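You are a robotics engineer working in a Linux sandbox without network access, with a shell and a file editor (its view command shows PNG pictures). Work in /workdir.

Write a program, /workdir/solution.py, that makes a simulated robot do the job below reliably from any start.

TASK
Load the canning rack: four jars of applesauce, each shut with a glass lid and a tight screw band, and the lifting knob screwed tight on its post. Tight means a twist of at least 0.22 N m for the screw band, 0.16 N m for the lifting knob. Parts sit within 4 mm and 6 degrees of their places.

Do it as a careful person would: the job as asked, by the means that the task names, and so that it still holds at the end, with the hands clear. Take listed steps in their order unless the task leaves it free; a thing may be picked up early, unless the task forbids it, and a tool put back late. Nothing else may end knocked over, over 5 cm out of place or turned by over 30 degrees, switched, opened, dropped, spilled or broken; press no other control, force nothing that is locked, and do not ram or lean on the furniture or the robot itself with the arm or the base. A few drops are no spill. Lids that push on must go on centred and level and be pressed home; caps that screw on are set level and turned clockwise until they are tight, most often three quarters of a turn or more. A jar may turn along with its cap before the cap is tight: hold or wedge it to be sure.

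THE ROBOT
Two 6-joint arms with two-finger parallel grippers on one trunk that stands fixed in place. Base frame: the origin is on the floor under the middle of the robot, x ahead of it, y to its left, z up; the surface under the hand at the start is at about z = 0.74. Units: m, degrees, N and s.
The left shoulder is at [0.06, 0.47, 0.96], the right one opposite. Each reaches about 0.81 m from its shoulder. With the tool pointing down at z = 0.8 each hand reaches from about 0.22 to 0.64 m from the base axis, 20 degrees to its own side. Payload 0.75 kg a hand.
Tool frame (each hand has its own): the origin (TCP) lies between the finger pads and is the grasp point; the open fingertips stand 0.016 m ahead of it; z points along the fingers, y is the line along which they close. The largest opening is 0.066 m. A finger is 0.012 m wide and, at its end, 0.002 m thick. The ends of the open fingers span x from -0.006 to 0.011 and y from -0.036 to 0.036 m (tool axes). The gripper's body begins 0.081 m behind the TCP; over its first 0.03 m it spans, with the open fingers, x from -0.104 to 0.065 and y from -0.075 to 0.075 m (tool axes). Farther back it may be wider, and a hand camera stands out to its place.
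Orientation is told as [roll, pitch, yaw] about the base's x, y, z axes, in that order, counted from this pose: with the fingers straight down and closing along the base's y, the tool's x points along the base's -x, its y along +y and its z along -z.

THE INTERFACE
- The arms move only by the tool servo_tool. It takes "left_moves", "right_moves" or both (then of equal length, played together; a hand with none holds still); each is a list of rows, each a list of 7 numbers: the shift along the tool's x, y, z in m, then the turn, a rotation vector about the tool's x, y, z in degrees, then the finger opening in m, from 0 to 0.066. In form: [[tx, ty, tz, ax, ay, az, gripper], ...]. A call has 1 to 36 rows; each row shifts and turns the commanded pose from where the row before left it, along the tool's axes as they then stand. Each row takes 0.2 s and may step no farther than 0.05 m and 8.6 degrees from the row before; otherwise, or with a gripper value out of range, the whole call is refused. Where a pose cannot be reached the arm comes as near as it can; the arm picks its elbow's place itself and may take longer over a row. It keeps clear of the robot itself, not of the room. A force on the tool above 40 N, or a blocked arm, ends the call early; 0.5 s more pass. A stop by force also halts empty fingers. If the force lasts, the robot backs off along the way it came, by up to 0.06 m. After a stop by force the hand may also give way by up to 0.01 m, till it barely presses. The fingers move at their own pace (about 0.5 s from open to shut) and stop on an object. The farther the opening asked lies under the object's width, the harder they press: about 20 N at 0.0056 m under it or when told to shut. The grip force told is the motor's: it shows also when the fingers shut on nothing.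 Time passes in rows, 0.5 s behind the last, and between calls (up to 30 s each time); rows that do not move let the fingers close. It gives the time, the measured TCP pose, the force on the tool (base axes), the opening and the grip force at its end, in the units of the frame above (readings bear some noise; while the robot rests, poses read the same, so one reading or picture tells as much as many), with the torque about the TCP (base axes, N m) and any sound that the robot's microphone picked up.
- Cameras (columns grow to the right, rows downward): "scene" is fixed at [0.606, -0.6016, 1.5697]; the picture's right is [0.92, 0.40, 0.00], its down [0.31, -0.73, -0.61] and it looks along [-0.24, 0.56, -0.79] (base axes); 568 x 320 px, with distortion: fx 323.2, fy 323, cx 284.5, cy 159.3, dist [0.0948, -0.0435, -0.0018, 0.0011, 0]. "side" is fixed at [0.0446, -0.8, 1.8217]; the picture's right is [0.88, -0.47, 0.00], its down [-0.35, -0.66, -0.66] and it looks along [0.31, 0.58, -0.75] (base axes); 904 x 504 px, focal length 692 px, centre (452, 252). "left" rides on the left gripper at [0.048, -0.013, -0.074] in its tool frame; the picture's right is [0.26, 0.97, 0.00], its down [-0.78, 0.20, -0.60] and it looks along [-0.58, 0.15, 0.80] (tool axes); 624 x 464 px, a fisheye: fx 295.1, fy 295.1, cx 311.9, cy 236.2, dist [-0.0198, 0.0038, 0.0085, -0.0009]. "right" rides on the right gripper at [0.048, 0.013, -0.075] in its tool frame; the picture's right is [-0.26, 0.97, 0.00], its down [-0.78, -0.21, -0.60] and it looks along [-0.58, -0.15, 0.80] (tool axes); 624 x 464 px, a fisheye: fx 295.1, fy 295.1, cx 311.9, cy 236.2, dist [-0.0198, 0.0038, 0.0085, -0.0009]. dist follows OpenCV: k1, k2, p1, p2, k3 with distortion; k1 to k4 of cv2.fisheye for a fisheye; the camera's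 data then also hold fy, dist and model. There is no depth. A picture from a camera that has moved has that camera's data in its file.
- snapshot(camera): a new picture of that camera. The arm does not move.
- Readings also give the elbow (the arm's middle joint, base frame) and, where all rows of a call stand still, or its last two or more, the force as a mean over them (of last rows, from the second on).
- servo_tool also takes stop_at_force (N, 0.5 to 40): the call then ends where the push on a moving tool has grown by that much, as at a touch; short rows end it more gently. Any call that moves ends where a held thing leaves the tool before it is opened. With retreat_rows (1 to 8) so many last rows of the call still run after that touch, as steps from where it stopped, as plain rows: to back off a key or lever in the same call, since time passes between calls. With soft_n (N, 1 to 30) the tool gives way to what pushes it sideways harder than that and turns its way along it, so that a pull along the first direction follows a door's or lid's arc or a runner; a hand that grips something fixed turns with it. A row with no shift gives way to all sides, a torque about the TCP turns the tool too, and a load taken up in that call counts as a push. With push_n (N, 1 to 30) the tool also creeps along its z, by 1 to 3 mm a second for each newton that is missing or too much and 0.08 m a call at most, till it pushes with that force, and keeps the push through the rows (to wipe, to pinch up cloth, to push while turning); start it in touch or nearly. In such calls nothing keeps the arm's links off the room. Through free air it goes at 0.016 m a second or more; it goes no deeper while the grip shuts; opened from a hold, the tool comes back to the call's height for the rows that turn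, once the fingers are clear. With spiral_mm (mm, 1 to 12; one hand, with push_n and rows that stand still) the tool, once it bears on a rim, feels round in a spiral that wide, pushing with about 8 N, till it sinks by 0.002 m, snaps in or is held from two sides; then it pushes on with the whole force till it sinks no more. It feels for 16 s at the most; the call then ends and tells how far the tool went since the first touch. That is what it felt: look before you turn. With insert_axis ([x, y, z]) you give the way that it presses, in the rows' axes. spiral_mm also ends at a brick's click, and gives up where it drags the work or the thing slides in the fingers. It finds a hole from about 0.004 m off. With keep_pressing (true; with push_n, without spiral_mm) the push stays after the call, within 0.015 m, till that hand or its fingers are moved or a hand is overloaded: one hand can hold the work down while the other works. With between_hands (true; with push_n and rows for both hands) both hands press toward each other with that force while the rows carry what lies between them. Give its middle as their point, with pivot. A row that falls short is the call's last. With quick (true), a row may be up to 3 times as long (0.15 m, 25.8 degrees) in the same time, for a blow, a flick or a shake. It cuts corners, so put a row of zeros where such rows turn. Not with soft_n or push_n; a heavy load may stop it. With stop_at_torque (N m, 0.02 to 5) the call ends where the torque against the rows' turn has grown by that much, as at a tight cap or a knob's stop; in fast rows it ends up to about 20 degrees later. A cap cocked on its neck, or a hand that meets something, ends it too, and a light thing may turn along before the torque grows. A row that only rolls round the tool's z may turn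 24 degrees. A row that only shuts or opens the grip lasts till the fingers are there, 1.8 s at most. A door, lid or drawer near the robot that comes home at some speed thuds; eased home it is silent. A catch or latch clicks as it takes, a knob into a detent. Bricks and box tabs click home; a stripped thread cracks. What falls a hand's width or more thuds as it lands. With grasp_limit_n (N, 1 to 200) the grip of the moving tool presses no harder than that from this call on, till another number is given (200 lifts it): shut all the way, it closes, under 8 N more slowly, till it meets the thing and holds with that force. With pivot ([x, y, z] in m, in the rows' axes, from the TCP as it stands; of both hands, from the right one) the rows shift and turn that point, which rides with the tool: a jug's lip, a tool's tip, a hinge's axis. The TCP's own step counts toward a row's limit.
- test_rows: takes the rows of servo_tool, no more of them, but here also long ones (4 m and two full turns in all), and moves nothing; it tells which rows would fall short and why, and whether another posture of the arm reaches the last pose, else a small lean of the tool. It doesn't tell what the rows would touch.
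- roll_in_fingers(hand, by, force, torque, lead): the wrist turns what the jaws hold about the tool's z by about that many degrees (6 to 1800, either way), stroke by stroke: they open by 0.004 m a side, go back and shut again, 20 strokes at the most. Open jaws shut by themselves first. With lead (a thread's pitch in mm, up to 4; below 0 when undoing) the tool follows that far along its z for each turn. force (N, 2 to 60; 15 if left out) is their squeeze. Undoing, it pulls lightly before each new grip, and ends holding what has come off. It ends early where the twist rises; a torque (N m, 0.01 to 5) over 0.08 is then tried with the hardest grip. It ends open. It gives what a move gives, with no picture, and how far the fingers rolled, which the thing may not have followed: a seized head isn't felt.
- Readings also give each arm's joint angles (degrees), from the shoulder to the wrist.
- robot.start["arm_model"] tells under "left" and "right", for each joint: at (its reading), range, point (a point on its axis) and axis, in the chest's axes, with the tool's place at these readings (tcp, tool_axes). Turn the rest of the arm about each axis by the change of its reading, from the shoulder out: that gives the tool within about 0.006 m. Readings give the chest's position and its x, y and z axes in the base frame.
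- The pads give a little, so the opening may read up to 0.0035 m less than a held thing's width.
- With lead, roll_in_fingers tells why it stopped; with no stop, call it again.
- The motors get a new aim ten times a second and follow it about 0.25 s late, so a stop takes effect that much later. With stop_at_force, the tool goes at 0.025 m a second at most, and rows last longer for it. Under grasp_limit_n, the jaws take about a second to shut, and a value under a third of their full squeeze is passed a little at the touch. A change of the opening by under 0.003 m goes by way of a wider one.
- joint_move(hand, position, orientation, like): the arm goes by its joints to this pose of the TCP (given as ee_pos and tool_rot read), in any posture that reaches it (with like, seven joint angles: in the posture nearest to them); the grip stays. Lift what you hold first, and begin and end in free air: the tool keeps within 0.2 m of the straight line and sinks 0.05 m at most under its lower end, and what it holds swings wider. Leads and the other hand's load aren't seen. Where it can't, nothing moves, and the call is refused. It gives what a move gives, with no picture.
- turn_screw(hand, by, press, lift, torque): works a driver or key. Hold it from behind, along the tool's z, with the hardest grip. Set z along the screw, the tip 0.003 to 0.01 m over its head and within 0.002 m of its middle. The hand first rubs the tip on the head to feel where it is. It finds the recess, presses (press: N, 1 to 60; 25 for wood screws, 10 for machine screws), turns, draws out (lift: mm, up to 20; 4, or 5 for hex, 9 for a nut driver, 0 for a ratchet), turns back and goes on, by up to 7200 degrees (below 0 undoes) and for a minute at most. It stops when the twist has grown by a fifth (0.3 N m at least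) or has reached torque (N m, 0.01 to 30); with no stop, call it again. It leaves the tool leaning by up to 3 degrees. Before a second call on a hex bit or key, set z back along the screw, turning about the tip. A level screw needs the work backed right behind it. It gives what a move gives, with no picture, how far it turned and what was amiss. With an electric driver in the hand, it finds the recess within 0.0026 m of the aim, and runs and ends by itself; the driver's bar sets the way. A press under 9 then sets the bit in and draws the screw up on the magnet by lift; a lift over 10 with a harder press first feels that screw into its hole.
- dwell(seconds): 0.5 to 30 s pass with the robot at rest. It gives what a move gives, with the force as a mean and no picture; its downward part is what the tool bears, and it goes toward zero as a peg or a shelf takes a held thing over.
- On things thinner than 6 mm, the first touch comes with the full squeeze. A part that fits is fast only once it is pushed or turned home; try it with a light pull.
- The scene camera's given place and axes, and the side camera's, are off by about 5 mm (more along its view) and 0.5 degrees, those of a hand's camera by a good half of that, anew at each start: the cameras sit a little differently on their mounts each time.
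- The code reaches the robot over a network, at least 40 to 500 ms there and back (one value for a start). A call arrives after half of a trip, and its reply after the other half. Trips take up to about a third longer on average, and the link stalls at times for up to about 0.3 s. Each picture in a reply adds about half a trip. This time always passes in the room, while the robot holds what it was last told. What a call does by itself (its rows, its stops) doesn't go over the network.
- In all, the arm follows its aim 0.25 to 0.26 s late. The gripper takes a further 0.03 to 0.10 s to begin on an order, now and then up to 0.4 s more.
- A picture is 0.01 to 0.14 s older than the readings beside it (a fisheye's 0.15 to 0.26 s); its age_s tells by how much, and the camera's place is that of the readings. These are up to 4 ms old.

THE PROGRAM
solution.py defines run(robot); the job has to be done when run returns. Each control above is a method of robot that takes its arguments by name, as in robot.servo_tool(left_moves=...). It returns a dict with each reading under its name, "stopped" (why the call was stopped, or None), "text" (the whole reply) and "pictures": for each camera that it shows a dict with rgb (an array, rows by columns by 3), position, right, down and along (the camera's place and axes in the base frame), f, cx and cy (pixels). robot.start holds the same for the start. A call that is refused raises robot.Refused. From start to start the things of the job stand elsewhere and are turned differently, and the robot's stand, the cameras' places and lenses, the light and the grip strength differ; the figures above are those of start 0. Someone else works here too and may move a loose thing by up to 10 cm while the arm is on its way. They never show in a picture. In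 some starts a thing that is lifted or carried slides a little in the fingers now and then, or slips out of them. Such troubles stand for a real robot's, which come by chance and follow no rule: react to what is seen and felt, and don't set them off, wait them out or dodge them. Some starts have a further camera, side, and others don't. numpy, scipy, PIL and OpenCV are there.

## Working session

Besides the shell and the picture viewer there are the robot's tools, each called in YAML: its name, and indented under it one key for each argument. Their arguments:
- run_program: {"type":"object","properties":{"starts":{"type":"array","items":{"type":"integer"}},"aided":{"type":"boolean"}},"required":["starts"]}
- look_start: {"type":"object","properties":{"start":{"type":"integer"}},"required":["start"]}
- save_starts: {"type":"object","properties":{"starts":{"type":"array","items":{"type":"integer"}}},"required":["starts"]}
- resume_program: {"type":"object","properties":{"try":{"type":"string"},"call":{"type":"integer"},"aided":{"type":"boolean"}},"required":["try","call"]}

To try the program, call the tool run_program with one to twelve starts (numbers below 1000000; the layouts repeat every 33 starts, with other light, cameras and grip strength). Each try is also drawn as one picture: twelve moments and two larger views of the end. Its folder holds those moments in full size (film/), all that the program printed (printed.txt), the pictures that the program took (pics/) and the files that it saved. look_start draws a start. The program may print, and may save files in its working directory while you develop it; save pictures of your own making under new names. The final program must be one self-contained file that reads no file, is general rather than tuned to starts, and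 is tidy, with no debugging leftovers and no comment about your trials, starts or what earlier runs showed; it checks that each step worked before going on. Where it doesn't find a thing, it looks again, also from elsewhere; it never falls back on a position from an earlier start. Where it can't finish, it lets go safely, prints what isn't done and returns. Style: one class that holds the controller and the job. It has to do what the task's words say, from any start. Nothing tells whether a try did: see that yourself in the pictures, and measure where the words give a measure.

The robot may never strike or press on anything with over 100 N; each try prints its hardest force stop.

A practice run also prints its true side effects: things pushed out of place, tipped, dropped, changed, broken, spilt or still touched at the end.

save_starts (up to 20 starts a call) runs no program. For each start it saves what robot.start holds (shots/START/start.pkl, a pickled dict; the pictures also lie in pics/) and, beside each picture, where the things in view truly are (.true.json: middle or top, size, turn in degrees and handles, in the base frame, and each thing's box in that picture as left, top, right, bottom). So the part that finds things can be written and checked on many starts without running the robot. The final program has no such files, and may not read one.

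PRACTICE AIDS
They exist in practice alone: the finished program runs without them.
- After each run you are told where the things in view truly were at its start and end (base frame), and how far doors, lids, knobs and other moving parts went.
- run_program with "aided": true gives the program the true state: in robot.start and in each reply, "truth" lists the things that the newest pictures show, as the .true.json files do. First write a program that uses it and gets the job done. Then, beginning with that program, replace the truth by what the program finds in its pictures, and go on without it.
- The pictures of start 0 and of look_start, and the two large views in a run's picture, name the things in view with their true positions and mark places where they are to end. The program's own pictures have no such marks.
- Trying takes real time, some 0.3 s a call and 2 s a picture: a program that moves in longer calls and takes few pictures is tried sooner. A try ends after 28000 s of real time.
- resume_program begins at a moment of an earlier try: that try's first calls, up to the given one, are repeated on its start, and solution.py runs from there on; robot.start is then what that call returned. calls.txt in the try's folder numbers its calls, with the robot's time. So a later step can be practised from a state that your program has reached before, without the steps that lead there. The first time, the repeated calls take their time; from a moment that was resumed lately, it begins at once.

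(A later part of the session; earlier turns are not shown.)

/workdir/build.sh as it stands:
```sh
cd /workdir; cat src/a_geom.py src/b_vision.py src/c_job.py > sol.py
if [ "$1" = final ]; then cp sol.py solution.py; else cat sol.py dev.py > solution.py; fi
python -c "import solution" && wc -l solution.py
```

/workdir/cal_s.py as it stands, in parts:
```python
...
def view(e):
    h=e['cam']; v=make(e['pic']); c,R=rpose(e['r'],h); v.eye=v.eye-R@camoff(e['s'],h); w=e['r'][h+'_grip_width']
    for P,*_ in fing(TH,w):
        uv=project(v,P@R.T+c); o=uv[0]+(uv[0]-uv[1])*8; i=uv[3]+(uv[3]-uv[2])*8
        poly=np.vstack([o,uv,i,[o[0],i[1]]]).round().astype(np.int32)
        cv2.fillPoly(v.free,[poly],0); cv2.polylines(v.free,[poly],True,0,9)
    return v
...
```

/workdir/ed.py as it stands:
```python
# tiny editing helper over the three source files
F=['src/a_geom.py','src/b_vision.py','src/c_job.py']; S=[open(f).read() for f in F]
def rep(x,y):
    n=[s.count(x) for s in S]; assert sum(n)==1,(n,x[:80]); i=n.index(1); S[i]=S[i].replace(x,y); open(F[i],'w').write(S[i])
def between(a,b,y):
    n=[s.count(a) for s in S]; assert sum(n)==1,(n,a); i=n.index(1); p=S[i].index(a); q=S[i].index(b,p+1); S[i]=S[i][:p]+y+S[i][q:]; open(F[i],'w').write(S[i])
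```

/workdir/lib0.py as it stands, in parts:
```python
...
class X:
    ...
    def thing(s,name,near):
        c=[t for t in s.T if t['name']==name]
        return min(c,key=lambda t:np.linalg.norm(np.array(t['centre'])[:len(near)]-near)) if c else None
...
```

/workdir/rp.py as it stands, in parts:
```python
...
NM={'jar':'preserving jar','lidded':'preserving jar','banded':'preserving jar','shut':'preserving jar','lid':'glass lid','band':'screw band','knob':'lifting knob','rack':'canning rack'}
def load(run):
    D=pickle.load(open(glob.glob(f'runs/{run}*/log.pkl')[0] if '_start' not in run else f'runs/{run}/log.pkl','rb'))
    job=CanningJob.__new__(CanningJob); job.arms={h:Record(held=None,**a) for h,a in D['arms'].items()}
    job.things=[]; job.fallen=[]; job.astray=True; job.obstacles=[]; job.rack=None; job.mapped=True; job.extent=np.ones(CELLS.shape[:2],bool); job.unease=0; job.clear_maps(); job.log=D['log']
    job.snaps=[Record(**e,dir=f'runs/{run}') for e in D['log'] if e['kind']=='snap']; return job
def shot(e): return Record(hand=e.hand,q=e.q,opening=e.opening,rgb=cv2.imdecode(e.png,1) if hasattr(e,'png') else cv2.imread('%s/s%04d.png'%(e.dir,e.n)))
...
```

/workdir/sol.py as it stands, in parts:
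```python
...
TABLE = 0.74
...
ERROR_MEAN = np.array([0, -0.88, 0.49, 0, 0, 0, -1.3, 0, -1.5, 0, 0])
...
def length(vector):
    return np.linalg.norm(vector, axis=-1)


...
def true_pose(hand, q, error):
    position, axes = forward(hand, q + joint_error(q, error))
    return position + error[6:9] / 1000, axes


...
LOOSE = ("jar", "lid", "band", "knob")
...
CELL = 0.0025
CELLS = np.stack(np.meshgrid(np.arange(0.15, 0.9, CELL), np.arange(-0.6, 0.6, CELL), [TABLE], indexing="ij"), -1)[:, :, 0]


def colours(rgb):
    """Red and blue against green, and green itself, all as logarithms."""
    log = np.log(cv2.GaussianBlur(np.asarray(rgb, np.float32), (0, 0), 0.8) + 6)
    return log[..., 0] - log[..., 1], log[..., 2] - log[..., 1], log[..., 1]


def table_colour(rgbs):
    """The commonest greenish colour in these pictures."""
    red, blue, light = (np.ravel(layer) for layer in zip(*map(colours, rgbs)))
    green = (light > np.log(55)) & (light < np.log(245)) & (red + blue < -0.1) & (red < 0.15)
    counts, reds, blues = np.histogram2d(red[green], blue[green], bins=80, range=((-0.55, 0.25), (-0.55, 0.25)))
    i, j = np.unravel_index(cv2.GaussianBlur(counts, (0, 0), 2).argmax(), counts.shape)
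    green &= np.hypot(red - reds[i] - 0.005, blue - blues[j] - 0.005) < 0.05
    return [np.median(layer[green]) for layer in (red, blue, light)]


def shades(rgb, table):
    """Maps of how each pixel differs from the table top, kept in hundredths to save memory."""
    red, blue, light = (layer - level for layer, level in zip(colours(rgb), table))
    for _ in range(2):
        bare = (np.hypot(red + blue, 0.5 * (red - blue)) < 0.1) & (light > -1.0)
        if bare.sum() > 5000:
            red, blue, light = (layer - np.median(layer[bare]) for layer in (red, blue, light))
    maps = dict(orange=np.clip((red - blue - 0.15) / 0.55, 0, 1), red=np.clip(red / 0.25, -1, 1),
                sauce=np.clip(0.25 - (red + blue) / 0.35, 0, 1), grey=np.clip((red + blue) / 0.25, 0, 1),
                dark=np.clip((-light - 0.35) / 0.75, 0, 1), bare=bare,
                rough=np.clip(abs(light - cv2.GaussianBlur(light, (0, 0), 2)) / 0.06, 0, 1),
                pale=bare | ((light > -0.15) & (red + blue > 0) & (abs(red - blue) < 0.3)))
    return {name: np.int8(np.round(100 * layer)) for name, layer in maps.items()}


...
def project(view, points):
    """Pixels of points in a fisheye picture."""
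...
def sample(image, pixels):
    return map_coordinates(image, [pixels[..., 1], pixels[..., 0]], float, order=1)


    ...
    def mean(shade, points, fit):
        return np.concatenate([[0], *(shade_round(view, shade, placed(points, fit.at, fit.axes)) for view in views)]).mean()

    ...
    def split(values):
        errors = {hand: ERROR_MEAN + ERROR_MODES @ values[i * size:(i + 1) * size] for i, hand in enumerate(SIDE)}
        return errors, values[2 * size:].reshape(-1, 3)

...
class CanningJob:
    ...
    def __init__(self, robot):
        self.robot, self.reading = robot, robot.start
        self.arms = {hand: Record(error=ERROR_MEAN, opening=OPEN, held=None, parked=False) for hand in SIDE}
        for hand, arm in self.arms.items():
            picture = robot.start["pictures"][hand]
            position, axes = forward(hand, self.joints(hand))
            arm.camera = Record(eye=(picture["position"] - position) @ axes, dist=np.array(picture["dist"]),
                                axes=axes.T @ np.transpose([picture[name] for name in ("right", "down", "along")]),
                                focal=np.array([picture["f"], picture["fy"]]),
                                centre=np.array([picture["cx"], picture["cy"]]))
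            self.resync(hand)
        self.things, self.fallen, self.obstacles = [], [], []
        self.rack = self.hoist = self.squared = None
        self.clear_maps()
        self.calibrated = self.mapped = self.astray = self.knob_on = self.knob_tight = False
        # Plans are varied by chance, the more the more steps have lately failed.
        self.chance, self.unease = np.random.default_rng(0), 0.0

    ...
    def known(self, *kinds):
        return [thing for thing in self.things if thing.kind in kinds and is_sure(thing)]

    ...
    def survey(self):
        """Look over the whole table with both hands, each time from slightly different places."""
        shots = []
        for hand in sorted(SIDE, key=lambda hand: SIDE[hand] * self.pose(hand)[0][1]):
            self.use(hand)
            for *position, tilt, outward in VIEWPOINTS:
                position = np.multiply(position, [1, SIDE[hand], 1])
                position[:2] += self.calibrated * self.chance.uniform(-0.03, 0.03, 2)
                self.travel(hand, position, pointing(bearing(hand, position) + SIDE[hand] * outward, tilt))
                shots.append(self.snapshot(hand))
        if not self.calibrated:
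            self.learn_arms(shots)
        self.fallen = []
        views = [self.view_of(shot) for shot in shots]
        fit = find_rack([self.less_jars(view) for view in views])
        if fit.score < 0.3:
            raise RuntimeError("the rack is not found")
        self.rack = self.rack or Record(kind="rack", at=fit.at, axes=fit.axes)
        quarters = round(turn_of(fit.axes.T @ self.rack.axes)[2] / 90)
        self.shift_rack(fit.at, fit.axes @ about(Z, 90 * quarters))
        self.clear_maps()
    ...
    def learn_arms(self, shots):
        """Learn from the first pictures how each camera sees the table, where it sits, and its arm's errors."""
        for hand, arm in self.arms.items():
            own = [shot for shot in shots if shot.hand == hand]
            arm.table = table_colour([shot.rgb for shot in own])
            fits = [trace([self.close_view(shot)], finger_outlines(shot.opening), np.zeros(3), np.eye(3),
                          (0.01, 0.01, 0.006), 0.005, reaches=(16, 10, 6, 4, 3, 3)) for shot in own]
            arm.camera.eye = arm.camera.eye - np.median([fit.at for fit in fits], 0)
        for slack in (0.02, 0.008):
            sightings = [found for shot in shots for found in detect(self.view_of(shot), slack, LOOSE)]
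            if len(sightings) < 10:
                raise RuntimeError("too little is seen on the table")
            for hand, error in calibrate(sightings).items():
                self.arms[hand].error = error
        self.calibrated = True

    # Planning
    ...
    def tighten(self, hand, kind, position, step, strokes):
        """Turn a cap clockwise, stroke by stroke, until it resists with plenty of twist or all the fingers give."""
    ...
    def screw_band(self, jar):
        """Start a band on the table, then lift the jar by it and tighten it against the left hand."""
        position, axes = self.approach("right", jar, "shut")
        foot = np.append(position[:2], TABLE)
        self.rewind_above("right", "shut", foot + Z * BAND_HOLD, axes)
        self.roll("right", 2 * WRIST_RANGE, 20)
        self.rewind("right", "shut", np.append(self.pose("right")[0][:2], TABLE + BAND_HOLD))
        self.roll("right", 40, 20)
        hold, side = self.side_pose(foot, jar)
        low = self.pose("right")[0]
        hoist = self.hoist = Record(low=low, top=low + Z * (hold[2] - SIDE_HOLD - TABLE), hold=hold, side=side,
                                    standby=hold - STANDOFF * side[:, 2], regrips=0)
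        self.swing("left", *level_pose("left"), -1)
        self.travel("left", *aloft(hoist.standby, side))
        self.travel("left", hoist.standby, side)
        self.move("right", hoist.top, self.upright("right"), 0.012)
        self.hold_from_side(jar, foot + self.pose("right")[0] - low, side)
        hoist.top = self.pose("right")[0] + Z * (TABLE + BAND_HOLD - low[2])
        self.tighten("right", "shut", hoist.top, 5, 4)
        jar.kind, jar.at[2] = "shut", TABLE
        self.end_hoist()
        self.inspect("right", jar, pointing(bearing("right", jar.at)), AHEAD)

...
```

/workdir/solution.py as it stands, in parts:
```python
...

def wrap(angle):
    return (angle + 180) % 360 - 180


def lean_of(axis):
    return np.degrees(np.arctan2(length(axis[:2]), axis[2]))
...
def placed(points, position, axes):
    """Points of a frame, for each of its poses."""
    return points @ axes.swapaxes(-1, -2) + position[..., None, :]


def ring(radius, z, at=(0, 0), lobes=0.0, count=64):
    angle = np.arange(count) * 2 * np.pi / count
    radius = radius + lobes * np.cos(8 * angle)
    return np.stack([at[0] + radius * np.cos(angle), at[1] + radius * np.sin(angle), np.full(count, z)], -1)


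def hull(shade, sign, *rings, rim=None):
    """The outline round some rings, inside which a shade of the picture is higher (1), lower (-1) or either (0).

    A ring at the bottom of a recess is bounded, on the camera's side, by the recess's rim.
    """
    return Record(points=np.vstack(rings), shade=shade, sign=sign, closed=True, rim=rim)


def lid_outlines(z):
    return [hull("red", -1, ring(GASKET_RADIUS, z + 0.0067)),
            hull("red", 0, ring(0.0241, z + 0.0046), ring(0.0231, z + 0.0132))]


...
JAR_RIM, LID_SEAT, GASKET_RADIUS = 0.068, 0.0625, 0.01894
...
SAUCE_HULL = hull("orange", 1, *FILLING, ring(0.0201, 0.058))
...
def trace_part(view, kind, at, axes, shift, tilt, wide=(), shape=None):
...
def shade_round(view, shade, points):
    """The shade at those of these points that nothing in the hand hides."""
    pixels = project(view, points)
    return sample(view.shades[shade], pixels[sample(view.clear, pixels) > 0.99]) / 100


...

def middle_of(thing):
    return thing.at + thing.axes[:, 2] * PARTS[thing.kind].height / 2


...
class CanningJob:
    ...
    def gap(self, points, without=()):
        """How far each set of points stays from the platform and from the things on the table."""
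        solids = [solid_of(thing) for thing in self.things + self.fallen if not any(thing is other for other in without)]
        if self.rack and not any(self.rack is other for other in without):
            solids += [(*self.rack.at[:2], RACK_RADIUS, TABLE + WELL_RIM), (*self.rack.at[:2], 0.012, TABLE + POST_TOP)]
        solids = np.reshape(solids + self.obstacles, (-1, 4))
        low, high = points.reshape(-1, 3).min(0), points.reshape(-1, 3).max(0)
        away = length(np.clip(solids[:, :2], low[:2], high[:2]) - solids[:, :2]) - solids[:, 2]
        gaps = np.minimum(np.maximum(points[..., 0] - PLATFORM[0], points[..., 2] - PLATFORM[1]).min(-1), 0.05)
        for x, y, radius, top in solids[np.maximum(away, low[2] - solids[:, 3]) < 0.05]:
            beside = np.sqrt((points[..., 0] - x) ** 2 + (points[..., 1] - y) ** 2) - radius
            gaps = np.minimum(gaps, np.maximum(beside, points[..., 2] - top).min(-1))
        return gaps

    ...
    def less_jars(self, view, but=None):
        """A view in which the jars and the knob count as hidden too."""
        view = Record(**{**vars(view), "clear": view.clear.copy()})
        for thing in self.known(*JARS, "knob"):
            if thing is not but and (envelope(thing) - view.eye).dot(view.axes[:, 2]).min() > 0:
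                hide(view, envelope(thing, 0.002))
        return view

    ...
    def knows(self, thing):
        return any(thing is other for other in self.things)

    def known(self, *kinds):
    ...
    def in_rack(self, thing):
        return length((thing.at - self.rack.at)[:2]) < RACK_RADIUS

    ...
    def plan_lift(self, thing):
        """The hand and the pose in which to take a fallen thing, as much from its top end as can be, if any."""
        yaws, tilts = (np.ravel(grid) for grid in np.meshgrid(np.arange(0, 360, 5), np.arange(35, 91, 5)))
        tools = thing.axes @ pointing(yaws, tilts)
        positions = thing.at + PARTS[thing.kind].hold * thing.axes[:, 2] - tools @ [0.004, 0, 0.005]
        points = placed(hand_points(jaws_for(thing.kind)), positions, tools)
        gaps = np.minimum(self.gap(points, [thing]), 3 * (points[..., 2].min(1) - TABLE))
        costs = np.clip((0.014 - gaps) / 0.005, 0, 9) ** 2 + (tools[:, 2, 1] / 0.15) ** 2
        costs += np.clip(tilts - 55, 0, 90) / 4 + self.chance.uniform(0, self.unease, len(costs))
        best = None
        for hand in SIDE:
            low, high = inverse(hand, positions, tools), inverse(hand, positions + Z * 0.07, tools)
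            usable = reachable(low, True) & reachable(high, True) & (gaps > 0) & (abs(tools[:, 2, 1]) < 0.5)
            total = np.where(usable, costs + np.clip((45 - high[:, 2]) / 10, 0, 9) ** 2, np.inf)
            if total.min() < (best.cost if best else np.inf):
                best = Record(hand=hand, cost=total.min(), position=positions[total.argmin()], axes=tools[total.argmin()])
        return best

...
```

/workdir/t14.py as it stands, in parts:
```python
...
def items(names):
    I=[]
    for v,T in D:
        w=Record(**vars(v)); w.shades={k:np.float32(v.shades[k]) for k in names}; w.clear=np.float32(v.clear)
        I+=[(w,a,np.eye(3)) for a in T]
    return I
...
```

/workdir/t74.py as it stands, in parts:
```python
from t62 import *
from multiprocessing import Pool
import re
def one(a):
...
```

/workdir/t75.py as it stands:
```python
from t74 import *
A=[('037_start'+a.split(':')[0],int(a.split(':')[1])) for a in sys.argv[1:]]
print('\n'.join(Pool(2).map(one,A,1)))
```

```bash
cd /workdir && cat > t78.py <<'E'
import glob,re,sys
for d in sorted(glob.glob('runs/%s_*'%sys.argv[1])):
    L=open(d+'/ev.txt').read().split('\n'); out=[]; cur=None
    for l in L:
        w=l.split()
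        if len(w)<3: continue
        if w[2] in('screw_band','screw_knob'): cur=[w[2][6:]]; out.append(cur)
        elif w[2] in('carry_out','survey','recover','end_hoist','drag_rack','set_aside','square_lid'): cur=None
        elif w[2]=='roll' and cur is not None: cur.append(float(w[w.index('T')+1]))
    print(d[-3:],' | '.join('%s %s'%(c[0][0],' '.join('%.2f'%x for x in c[1:][-3:])) for c in out))
E
python t78.py 038; awk '$1>=690 && $1<=790' runs/038_start248/ev.txt | cut -c1-130 | grep -v "settle\|inhand" | head -70
```

```text
231 b 0.28 0.36 0.40 | b -0.27 0.31 0.44 | b -0.35 0.36 0.49 | b 0.05 | b  | b -0.23 0.22 0.43 | k 0.29 0.27 0.03
236 b 0.29 0.38 0.39 | b 0.26 0.34 0.42 | b 0.31 0.36 0.43 | b 0.28 0.34 0.43 | k 0.26 0.24 -0.03
238 b 0.27 0.35 0.47 | b 0.34 0.35 0.39 | b -0.21 0.30 0.43 | b 0.24 0.34 0.30 | k -0.27 0.31 0.01
240 b 0.27 0.34 0.46 | b -0.07 -0.04 | b 0.28 0.35 0.43 | b -0.40 0.22 0.58 | b 0.26 0.33 0.39 | b 0.28 0.35 0.43 | k 0.28 0.27 0.00
241 b -0.29 0.28 0.47 | b -0.28 0.31 0.40 | b -0.17 0.24 0.42 | b 0.30 0.36 0.22 | k 0.27 0.22 0.07
246 b -0.18 0.31 0.40 | b 0.27 0.32 0.45 | b -0.17 0.27 0.39 | b 0.29 0.37 0.48 | k 0.26 0.21 0.03
248 b 0.32 0.32 0.18 | b -0.23 0.29 0.39 | b 0.20 0.33 0.32 | b -0.02 0.09 0.05 | b 0.27 0.35 0.50 | k 0.25 0.34 0.01
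250 b 0.28 0.38 0.50 | b 0.27 0.33 0.40 | b 0.24 0.38 0.45 | b 0.30 0.35 0.42 | k 0.28 0.31 -0.01
252 b -0.38 0.31 0.50 | b -0.29 0.28 0.43 | b 0.05 -0.24 0.41 | b 0.01 0.05 | b 0.29 0.32 0.41 | k 0.30 0.28 0.04
254 b 0.25 0.34 0.40 | b 0.31 0.35 0.50 | b 0.26 0.30 0.39 | b 0.11 -0.32 0.39 | k 0.22 0.35 0.00
259 
262 b -0.16 0.23 0.39 | b 0.27 0.29 0.28 | b -0.17 0.36 0.50 | b 0.22 0.37 0.18 | k 0.30 0.32 -0.03
 694  1562   down r [-0.3  0.3 -0.3] F [-2.5, -6.5, -0.8]
 695  1564   grip r 0.0551 22.7
 696  1565   roll r 40 q6 -119 T -0.02 z0.8194 F [0.8, -1.1, 0.0] 0.0551 False
 706  1591   grip l 0.0524 22.7
 706  1591   side [0.2867 0.0175 0.8508] jar [0.289, 0.02, 0.853] F [1.8, -2.1, -1.1] [1.6, 2.9, -1.0]
 708  1603   roll r 278 q6 159 T 0.0 z0.9012 F [2.3, 3.0, 0.0] 0.0551 False
 709  1604   roll r 3 q6 162 T 0.03 z0.9017 F [-1.0, -0.6, -2.1] 0.0551 False
 712  1610   down r [-0.9  0.7  0.9] F [1.6, 0.8, -0.2]
 713  1612   grip r 0.0555 23.1
 715  1626   roll r 319 q6 160 T 0.0 z0.9017 F [1.7, 4.4, 1.2] 0.0555 False
 716  1627   roll r 3 q6 163 T 0.04 z0.9017 F [1.0, 0.0, -0.8] 0.0555 False
 723  1643   down r [-1.2  1.2 -2.3] F [-1.4, -1.8, -1.6]
 724  1645   grip r 0.0548 23.3
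 726  1659   roll r 319 q6 159 T 0.06 z0.8995 F [-0.5, -2.4, -1.4] 0.0548 False
 727  1660   roll r 3 q6 162 T -0.02 z0.8996 F [-1.5, -3.2, -1.6] 0.0548 False
 732  1671   down r [-0.5  1.2 -0.7] F [-2.8, -6.6, -2.2]
 733  1673   grip r 0.0554 23.3
 735  1687   roll r 318 q6 159 T 0.09 z0.8972 F [1.9, 3.3, -0.7] 0.0557 False
 736  1688   roll r 3 q6 162 T 0.05 z0.8972 F [0.4, -1.2, -0.1] 0.0557 False
 739  1694   down r [-0.7  0.5  1.6] F [-1.8, -2.6, -1.6]
 740  1695   grip r 0.0558 23.5
 740  1695  TROUBLE the thread does not get tight
 740  1695  recover
 741  1696   end_hoist
 745  1710    lower r [-0.7  2.2  3.2] F [-4.1, -8.4, 0.3]
 748  1716    roll r 158 q6 0 T 0.03 z0.8588 F [3.4, 6.0, 0.7] 0.066 False
 754  1731  screw_band banded[0.288 0.011 0.743]
 757  1734   seen banded[0.289 0.02  0.739] err[-0.3 -1.3 -0.5] tilt0 lid[ 0  0 35]/0 band[ 0  0 36]/0
 763  1748   down r [-0.1 -1.1  1.1] F [0.5, -0.4, 0.0]
 764  1750   grip r 0.0556 23.0
 765  1754   roll r 320 q6 159 T 0.03 z0.8222 F [0.5, 0.8, -1.3] 0.0556 False
 768  1760   down r [-0.7 -1.   0.2] F [-3.1, -4.2, -0.9]
 769  1762   grip r 0.0552 23.2
 770  1763   roll r 40 q6 -120 T 0.01 z0.8206 F [-0.7, -0.3, 0.5] 0.0552 False
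 778  1784   grip l 0.0522 23.6
 778  1784   side [0.2866 0.0182 0.8491] jar [0.288, 0.021, 0.853] F [0.2, -0.9, 0.9] [1.8, 3.5, -4.1]
 779  1794   STOP stopped in row 30 (right hand): the torque grew by the amount asked; the commanded pose is now the measured on
 779  1794   roll r 280 q6 14 T -0.21 z0.8985 F [-0.6, 1.1, -1.0] 0.0552 True
 780  1795   roll r 3 q6 15 T 0.27 z0.8984 F [0.7, 2.2, 0.5] 0.0552 False
 781  1796   roll r 1 q6 16 T 0.35 z0.8983 F [1.5, 2.8, 1.8] 0.0552 False
 782  1797   roll r 1 q6 18 T 0.5 z0.8982 F [1.6, 2.8, -0.7] 0.0552 False
 782  1797   end_hoist
 785  1808    lower r [-0.1 -2.  -0.3] F [-3.7, -5.6, -1.6]
```

```bash
cd /workdir && python - <<'E'
from ed import *
between('def table_colour(rgbs):','def shades(rgb, table):','''def table_colour(rgbs, pixels):
    """The commonest colour at these pixels of some pictures, where greener ones count for more."""
    red, blue, light = np.hstack([[sample(layer, at) for layer in colours(rgb)] for rgb, at in zip(rgbs, pixels)])
    lit = (light > np.log(55)) & (light < np.log(245))
    counts, reds, blues = np.histogram2d(red, blue, 80, [(-0.55, 0.25)] * 2, weights=lit * np.exp(-4 * (red + blue)))
    i, j = np.unravel_index(cv2.GaussianBlur(counts, (0, 0), 2).argmax(), counts.shape)
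    alike = lit & (np.hypot(red - reds[i] - 0.005, blue - blues[j] - 0.005) < 0.05)
    return [np.median(layer[alike]) for layer in (red, blue, light)]


''')
rep('''CELLS = np.stack(np.meshgrid(np.arange(0.15, 0.9, CELL), np.arange(-0.6, 0.6, CELL), [TABLE], indexing="ij"), -1)[:, :, 0]
''','''CELLS = np.moveaxis(np.mgrid[0.15:0.9:CELL, -0.6:0.6:CELL, TABLE:1], 0, -1)[:, :, 0].copy()
# Points of it within easy reach, which are sure to lie on the table.
WORKPLACE = CELLS[52:212:2, 80:328:2].reshape(-1, 3)
''')
rep('''            arm.table = table_colour([shot.rgb for shot in own])
''','''            poses = (true_pose(hand, shot.q, arm.error) for shot in own)
            pixels = [project(arm.camera, (WORKPLACE - position) @ axes) for position, axes in poses]
            arm.table = table_colour([shot.rgb for shot in own], pixels)
''')
rep('''                position[:2] += self.calibrated * self.chance.uniform(-0.03, 0.03, 2)
''','''                position[:2] += bool(self.rack or self.unease) * self.chance.uniform(-0.03, 0.03, 2)
''')
rep('''        if not self.calibrated:
            self.learn_arms(shots)
''','''        if not self.rack:
            self.learn_arms(shots)
''')
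rep('''                self.arms[hand].error = error
        self.calibrated = True
''','''                self.arms[hand].error = error
''')
rep("self.calibrated = self.mapped = self.astray","self.mapped = self.astray")
rep('self.tighten("right", "shut", hoist.top, 5, 4)','self.tighten("right", "shut", hoist.top, 5, 6)')
E
grep -n calibrated src/*.py; python - <<'E'
from rp import *
old=np.stack(np.meshgrid(np.arange(0.15, 0.9, CELL), np.arange(-0.6, 0.6, CELL), [TABLE], indexing="ij"), -1)[:, :, 0]
print(CELLS.shape,old.shape,abs(CELLS-old).max())
E
cat > t79.py <<'E'
# redo the first survey (calibration included) offline
from rp import *
from multiprocessing import Pool
def one(d):
    job=load(d[5:]); E=job.snaps[:16]; it=iter([shot(e) for e in E]); old={h:np.array(a.table) for h,a in job.arms.items()}
    for a in job.arms.values(): a.error=ERROR_MEAN
    job.pose=lambda h:(np.array([0,0.08 if h=='left' else -.2,1]),0); job.use=job.travel=lambda *a:0; job.snapshot=lambda h:next(it)
    job.chance=np.random.default_rng(0); job.astray=job.knob_on=False; job.survey()
    T=[t for e in E for t in e.truth]; err=[min(length((t.at-u['centre'])[:2]) for u in T if u['name']==NM[t.kind]) for t in job.known(*LOOSE)+[job.rack]]
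    return '%s %s maxerr %.1f dcol %s'%(d[-3:],[len(job.known(k)) for k in LOOSE],1000*max(err),[(a.table-old[h]).round(2).tolist() for h,a in job.arms.items()])
if __name__=='__main__': print('\n'.join(Pool(2).map(one,sys.argv[1:],1)))
E
time python t79.py runs/038_start259 runs/031_start107 runs/032_start57 runs/038_start238 runs/037_start230 runs/038_start262
```

```text
(300, 480, 3) (300, 480, 3) 2.55351295663786e-14
259 [4, 4, 4, 1] maxerr 2.1 dcol [[-0.08, -0.09, 0.18], [0.0, 0.0, 0.05]]
107 [4, 4, 4, 1] maxerr 4.3 dcol [[-0.01, 0.0, 0.01], [-0.0, 0.0, 0.04]]
t57 [4, 4, 4, 1] maxerr 2.7 dcol [[0.0, -0.0, 0.0], [0.02, -0.0, 0.06]]
238 [4, 3, 4, 1] maxerr 6.1 dcol [[-0.0, 0.01, 0.03], [0.0, 0.01, 0.12]]
230 [4, 4, 4, 1] maxerr 2.9 dcol [[-0.0, 0.0, 0.05], [0.0, 0.01, 0.07]]
262 [4, 4, 4, 1] maxerr 3.7 dcol [[-0.01, 0.01, 0.01], [0.0, 0.0, 0.04]]
real	2m15.790s
user	3m52.976s
sys	0m1.722s
```

```bash
cd /workdir && cat > t80.py <<'E'
import glob,numpy as np
for d in sorted(glob.glob('runs/03[58]_*')):
    out=[]; cur=None; free={'l':[],'r':[]}; grips=[]
    for l in open(d+'/ev.txt'):
        w=l.split()
        if len(w)<3: continue
        if w[2] in('screw_band','screw_knob'): cur=[w[2][6]]; out.append(cur)
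        elif w[2] in('carry_out','survey','recover','end_hoist','drag_rack','set_aside','square_lid'): cur=None
        elif w[2]=='grip' and float(w[4])>.05: grips.append(float(w[5]))
        elif w[2]=='roll':
            T=float(w[w.index('T')+1])
            if float(w[-2])>.06 or (cur is not None and int(w[4])==40): free[w[3]].append(T)
            elif cur is not None: cur.append(T)
    if out: print(d[-3:],'free r %.3f sd %.3f grip %.0f |'%(np.mean(free['r']),np.std(free['r']),np.median(grips)),' '.join('%s%.2f'%(c[0],max(c[1:])) for c in out if len(c)>1 and max(c[1:])>.15))
E
python t80.py; awk 'length>120' src/*.py | wc -l; python -m pyflakes sol.py 2>&1 | head
```

```text
134 free r 0.012 sd 0.018 grip 33 | b0.39 b0.44 b0.40 b0.41 k0.30
135 free r 0.013 sd 0.014 grip 33 | b0.45 b0.47 b0.55 b0.39 k0.31
138 free r 0.026 sd 0.022 grip 30 | b0.41 b0.39 b0.43 b0.50 k0.35
143 free r 0.021 sd 0.019 grip 29 | b0.42 b0.50 b0.36 b0.39 k0.32
145 free r 0.003 sd 0.025 grip 33 | b0.52 b0.41 b0.49 b0.63 k0.32
150 free r 0.006 sd 0.033 grip 33 | b0.45 b0.41 b0.46 b0.43 k0.32
154 free r 0.008 sd 0.026 grip 28 | b0.43 b0.41 b0.39 b0.43 b0.61 k0.29
156 free r -0.008 sd 0.030 grip 33 | b0.40 b0.47 b0.48 b0.35 k0.31
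159 free r 0.005 sd 0.024 grip 33 | b0.44 b0.49 b0.41 b0.44 k0.31
161 free r -0.012 sd 0.028 grip 33 | b0.39 b0.46 b0.41 b0.43 k0.30
162 free r 0.016 sd 0.020 grip 27 | b0.53 b0.41 b0.43 b0.41 k0.31
163 free r 0.007 sd 0.029 grip 33 | b0.48 b0.40 b0.40 b0.39 b0.55
231 free r -0.005 sd 0.016 grip 24 | b0.40 b0.44 b0.49 b0.43 k0.29
236 free r 0.010 sd 0.024 grip 33 | b0.39 b0.42 b0.43 b0.43 k0.26
238 free r 0.012 sd 0.037 grip 29 | b0.47 b0.39 b0.43 b0.34 k0.31
240 free r -0.007 sd 0.027 grip 24 | b0.46 b0.43 b0.58 b0.39 b0.43 k0.28
241 free r 0.003 sd 0.030 grip 24 | b0.47 b0.40 b0.42 b0.36 k0.27
246 free r 0.019 sd 0.022 grip 33 | b0.40 b0.45 b0.39 b0.48 k0.26
248 free r -0.003 sd 0.030 grip 23 | b0.32 b0.39 b0.33 b0.50 k0.34
250 free r 0.009 sd 0.032 grip 23 | b0.50 b0.40 b0.45 b0.42 k0.31
252 free r -0.002 sd 0.022 grip 33 | b0.50 b0.43 b0.41 b0.41 k0.30
254 free r 0.033 sd 0.020 grip 33 | b0.40 b0.50 b0.39 b0.39 k0.35
262 free r 0.010 sd 0.022 grip 28 | b0.39 b0.29 b0.50 b0.37 k0.32
12
python3.13: No module named pyflakes
```

```bash
cd /workdir && awk 'length>120 {print FILENAME": "length": "$0}' src/*.py; sh build.sh final; python - <<'E'
import ast,re,collections
s=open('solution.py').read(); t=ast.parse(s)
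words=collections.Counter(re.findall(r'[A-Za-z_]\w*',s))
names=set()
for n in ast.walk(t):
    if isinstance(n,(ast.FunctionDef,ast.ClassDef)): names.add(n.name)
    if isinstance(n,ast.Name) and isinstance(n.ctx,ast.Store): names.add(n.id)
    if isinstance(n,ast.Attribute) and isinstance(n.ctx,ast.Store): names.add(n.attr)
    if isinstance(n,ast.keyword) and n.arg: names.add(n.arg)
print('once:',[n for n in names if words[n]<2])
for f in ast.walk(t):
    if isinstance(f,ast.FunctionDef):
        st={n.id for n in ast.walk(f) if isinstance(n,ast.Name) and isinstance(n.ctx,ast.Store)}|{a.arg for a in f.args.args}
        ld={n.id for n in ast.walk(f) if isinstance(n,ast.Name) and isinstance(n.ctx,ast.Load)}
        if st-ld-{'_','self'}: print(f.name,st-ld-{'_','self'})
print(re.findall(r'.*(?:open\(|print\(|truth|pickle).*',s))
E
```

```text
src/b_vision.py: 125:                    shape=[hull("dark", 1, ring(0.0114, 0.0023), *(ring(0.0169, z, lobes=0.0014) for z in (0.021, 0.0337)))]),
src/b_vision.py: 123: HELD_SHAPES = {"lidded": [*lid_outlines(LID_SEAT), SAUCE_HULL], "banded": [hull("orange", 1, *FILLING, BAND + Z * 0.0645)]}
src/b_vision.py: 126:             fit = trace_part(view, kind, cell + Z * raised / 2, np.eye(3), (0.01, 0.01, 0.001 + slack + raised / 3), tilt / 3)
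src/b_vision.py: 127:     _, labels, sizes, _ = cv2.connectedComponentsWithStats(cv2.morphologyEx(np.uint8(ground), cv2.MORPH_OPEN, np.ones((5, 5))))
src/b_vision.py: 124:         return np.concatenate([[0], *(shade_round(view, shade, placed(points, fit.at, fit.axes)) for view in views)]).mean()
src/b_vision.py: 124:         fit = max(fit, flipped, key=lambda fit: sum(weight * mean(shade, ring(0.012, z), fit) for shade, z, weight in cues))
src/c_job.py: 121:         solids = [solid_of(thing) for thing in self.things + self.fallen if not any(thing is other for other in without)]
src/c_job.py: 121:         return length(thing.at - view.eye) < 0.4 and shade_round(self.less_jars(view, thing), "bare", feature).sum() > 60
src/c_job.py: 122:         self.things = [thing for thing in self.things if self.in_rack(thing) or any(thing.view is view for view in views)]
src/c_job.py: 122:                 best = Record(hand=hand, cost=total.min(), position=positions[total.argmin()], axes=tools[total.argmin()])
src/c_job.py: 122:         """Whether the right hand can turn a band on a jar here and the left hand can hold the jar, with some to spare."""
src/c_job.py: 122:         return [f"{count} jars are not shut and loaded"] * (count > 0) + ["the knob is not tight"] * (not self.knob_tight)
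1867 solution.py
once: ['__init__', 'orientation', 'wrap', 'grasp_limit_n', 'fx', 'max_nfev', 'returnPoints', 'seconds', 'weights', 'like']
['            print("Not done:", "; ".join(self.missing()), *(f"({trouble})" for trouble in failures[-1:]))']
```

```bash
cd /workdir && python - <<'E'
from ed import *
rep('''def wrap(angle):
    return (angle + 180) % 360 - 180


''','')
rep('''shape=[hull("dark", 1, ring(0.0114, 0.0023), *(ring(0.0169, z, lobes=0.0014) for z in (0.021, 0.0337)))]),''','''shape=[hull("dark", 1, ring(0.0114, 0.0023),
                               *(ring(0.0169, z, lobes=0.0014) for z in (0.021, 0.0337)))]),''')
rep('''HELD_SHAPES = {"lidded": [*lid_outlines(LID_SEAT), SAUCE_HULL], "banded"''','''HELD_SHAPES = {"lidded": [*lid_outlines(LID_SEAT), SAUCE_HULL],
               "banded"''')
rep('''            fit = trace_part(view, kind, cell + Z * raised / 2, np.eye(3), (0.01, 0.01, 0.001 + slack + raised / 3), tilt / 3)
''','''            shift = 0.01, 0.01, 0.001 + slack + raised / 3
            fit = trace_part(view, kind, cell + Z * raised / 2, np.eye(3), shift, tilt / 3)
''')
rep('''    _, labels, sizes, _ = cv2.connectedComponentsWithStats(cv2.morphologyEx(np.uint8(ground), cv2.MORPH_OPEN, np.ones((5, 5))))
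''','''    patches = cv2.morphologyEx(np.uint8(ground), cv2.MORPH_OPEN, np.ones((5, 5)))
    _, labels, sizes, _ = cv2.connectedComponentsWithStats(patches)
''')
rep('''        return np.concatenate([[0], *(shade_round(view, shade, placed(points, fit.at, fit.axes)) for view in views)]).mean()
''','''        points = placed(points, fit.at, fit.axes)
        return np.concatenate([[0], *(shade_round(view, shade, points) for view in views)]).mean()
''')
rep('''        fit = max(fit, flipped, key=lambda fit: sum(weight * mean(shade, ring(0.012, z), fit) for shade, z, weight in cues))
''','''        fit = max(fit, flipped,
                  key=lambda fit: sum(weight * mean(shade, ring(0.012, z), fit) for shade, z, weight in cues))
''')
rep('''def middle_of(thing):''','''def is_among(thing, others):
    return any(thing is other for other in others)


def middle_of(thing):''')
rep('''if not any(thing is other for other in without)]''','''if not is_among(thing, without)]''')
rep('''if self.rack and not any(self.rack is other for other in without):''','''if self.rack and not is_among(self.rack, without):''')
rep('''        return any(thing is other for other in self.things)
''','''        return is_among(thing, self.things)
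''')
rep('''        return length(thing.at - view.eye) < 0.4 and shade_round(self.less_jars(view, thing), "bare", feature).sum() > 60
''','''        return (length(thing.at - view.eye) < 0.4
                and shade_round(self.less_jars(view, thing), "bare", feature).sum() > 60)
''')
rep('''if self.in_rack(thing) or any(thing.view is view for view in views)]''','''if self.in_rack(thing) or is_among(thing.view, views)]''')
rep('''            if total.min() < (best.cost if best else np.inf):
                best = Record(hand=hand, cost=total.min(), position=positions[total.argmin()], axes=tools[total.argmin()])
''','''            i = total.argmin()
            if total[i] < (best.cost if best else np.inf):
                best = Record(hand=hand, cost=total[i], position=positions[i], axes=tools[i])
''')
rep('''"""Whether the right hand can turn a band on a jar here and the left hand can hold the jar, with some to spare."""''','''"""Whether the right hand can turn a band on a jar here while the left one holds it, with some to spare."""''')
rep('''        return [f"{count} jars are not shut and loaded"] * (count > 0) + ["the knob is not tight"] * (not self.knob_tight)
''','''        tasks = {f"{count} jars are not shut and loaded": count > 0, "the knob is not tight": not self.knob_tight}
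        return [words for words, undone in tasks.items() if undone]
''')
E
awk 'length>120' src/*.py | wc -l; sh build.sh final; sed -n '/^def placed/,/^def hull/p' solution.py | head -16; python t79.py runs/038_start259 & python t75.py 201:88; wait
```

```text
0
1876 solution.py
def placed(points, position, axes):
    """Points of a frame, for each of its poses."""
    return points @ axes.swapaxes(-1, -2) + position[..., None, :]


def ring(radius, z, at=(0, 0), lobes=0.0, count=64):
    angle = np.arange(count) * 2 * np.pi / count
    radius = radius + lobes * np.cos(8 * angle)
    return np.stack([at[0] + radius * np.cos(angle), at[1] + radius * np.sin(angle), np.full(count, z)], -1)


def hull(shade, sign, *rings, rim=None):
201:88 jars 3 knobs 1 true {'jar': 90}| jar err2 t86/90 c5; 
259 [4, 4, 4, 1] maxerr 2.1 dcol [[-0.08, -0.09, 0.18], [0.0, 0.0, 0.05]]
```

View /workdir/runs/038_start238/film.png

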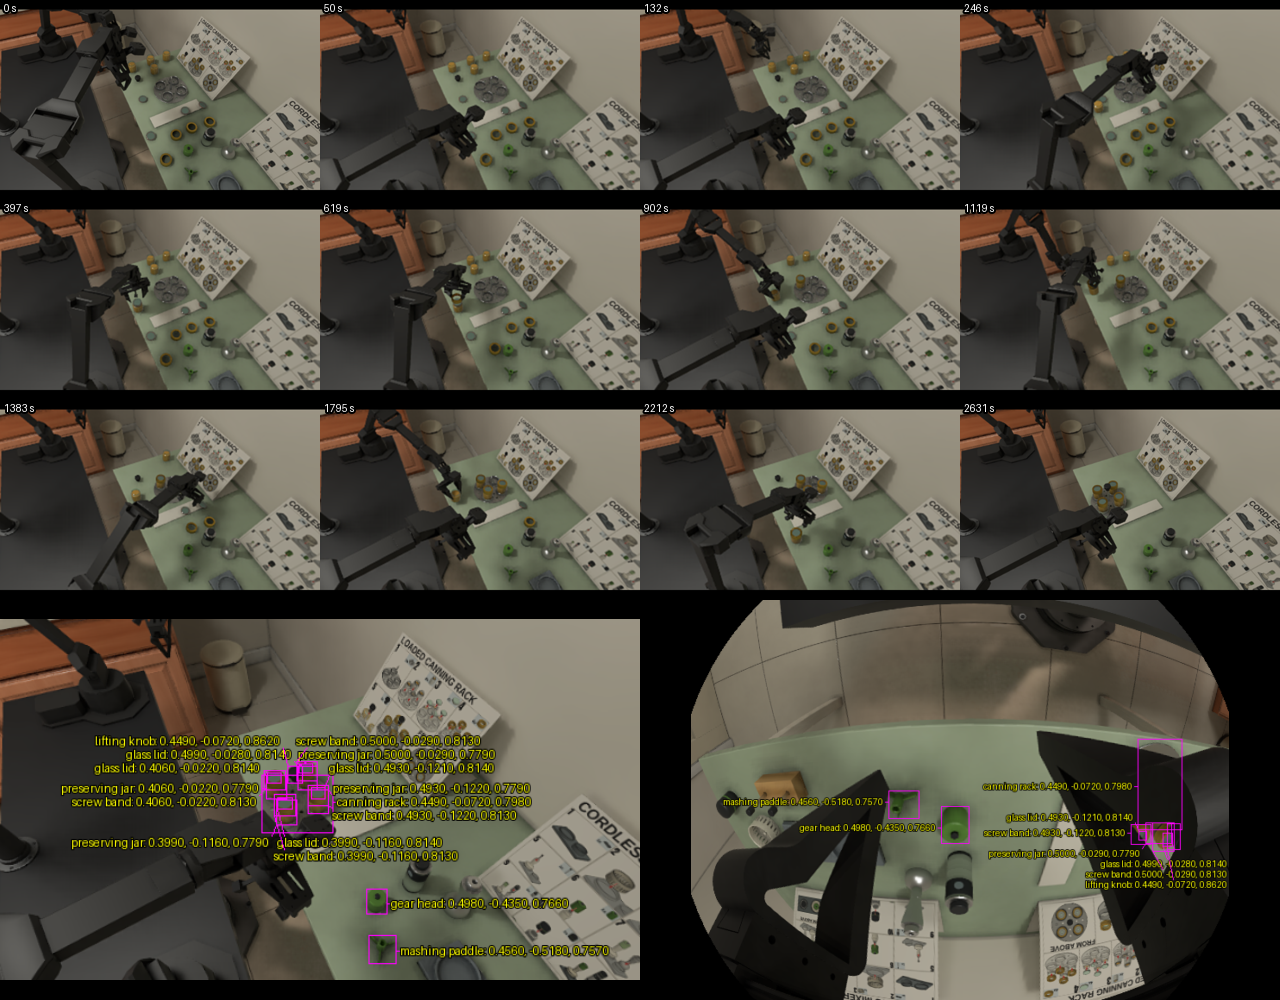

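```bash
cd /workdir && rm -rf bak/src_final1 && cp -r src bak/src_final1 && cp solution.py bak/final1.py && tail -8 solution.py
```

```text
                failures.append(trouble)
                troubled, self.unease = True, self.unease + 1
        if self.missing():
            print("Not done:", "; ".join(self.missing()), *(f"({trouble})" for trouble in failures[-1:]))


def run(robot):
    CanningJob(robot).run()
```

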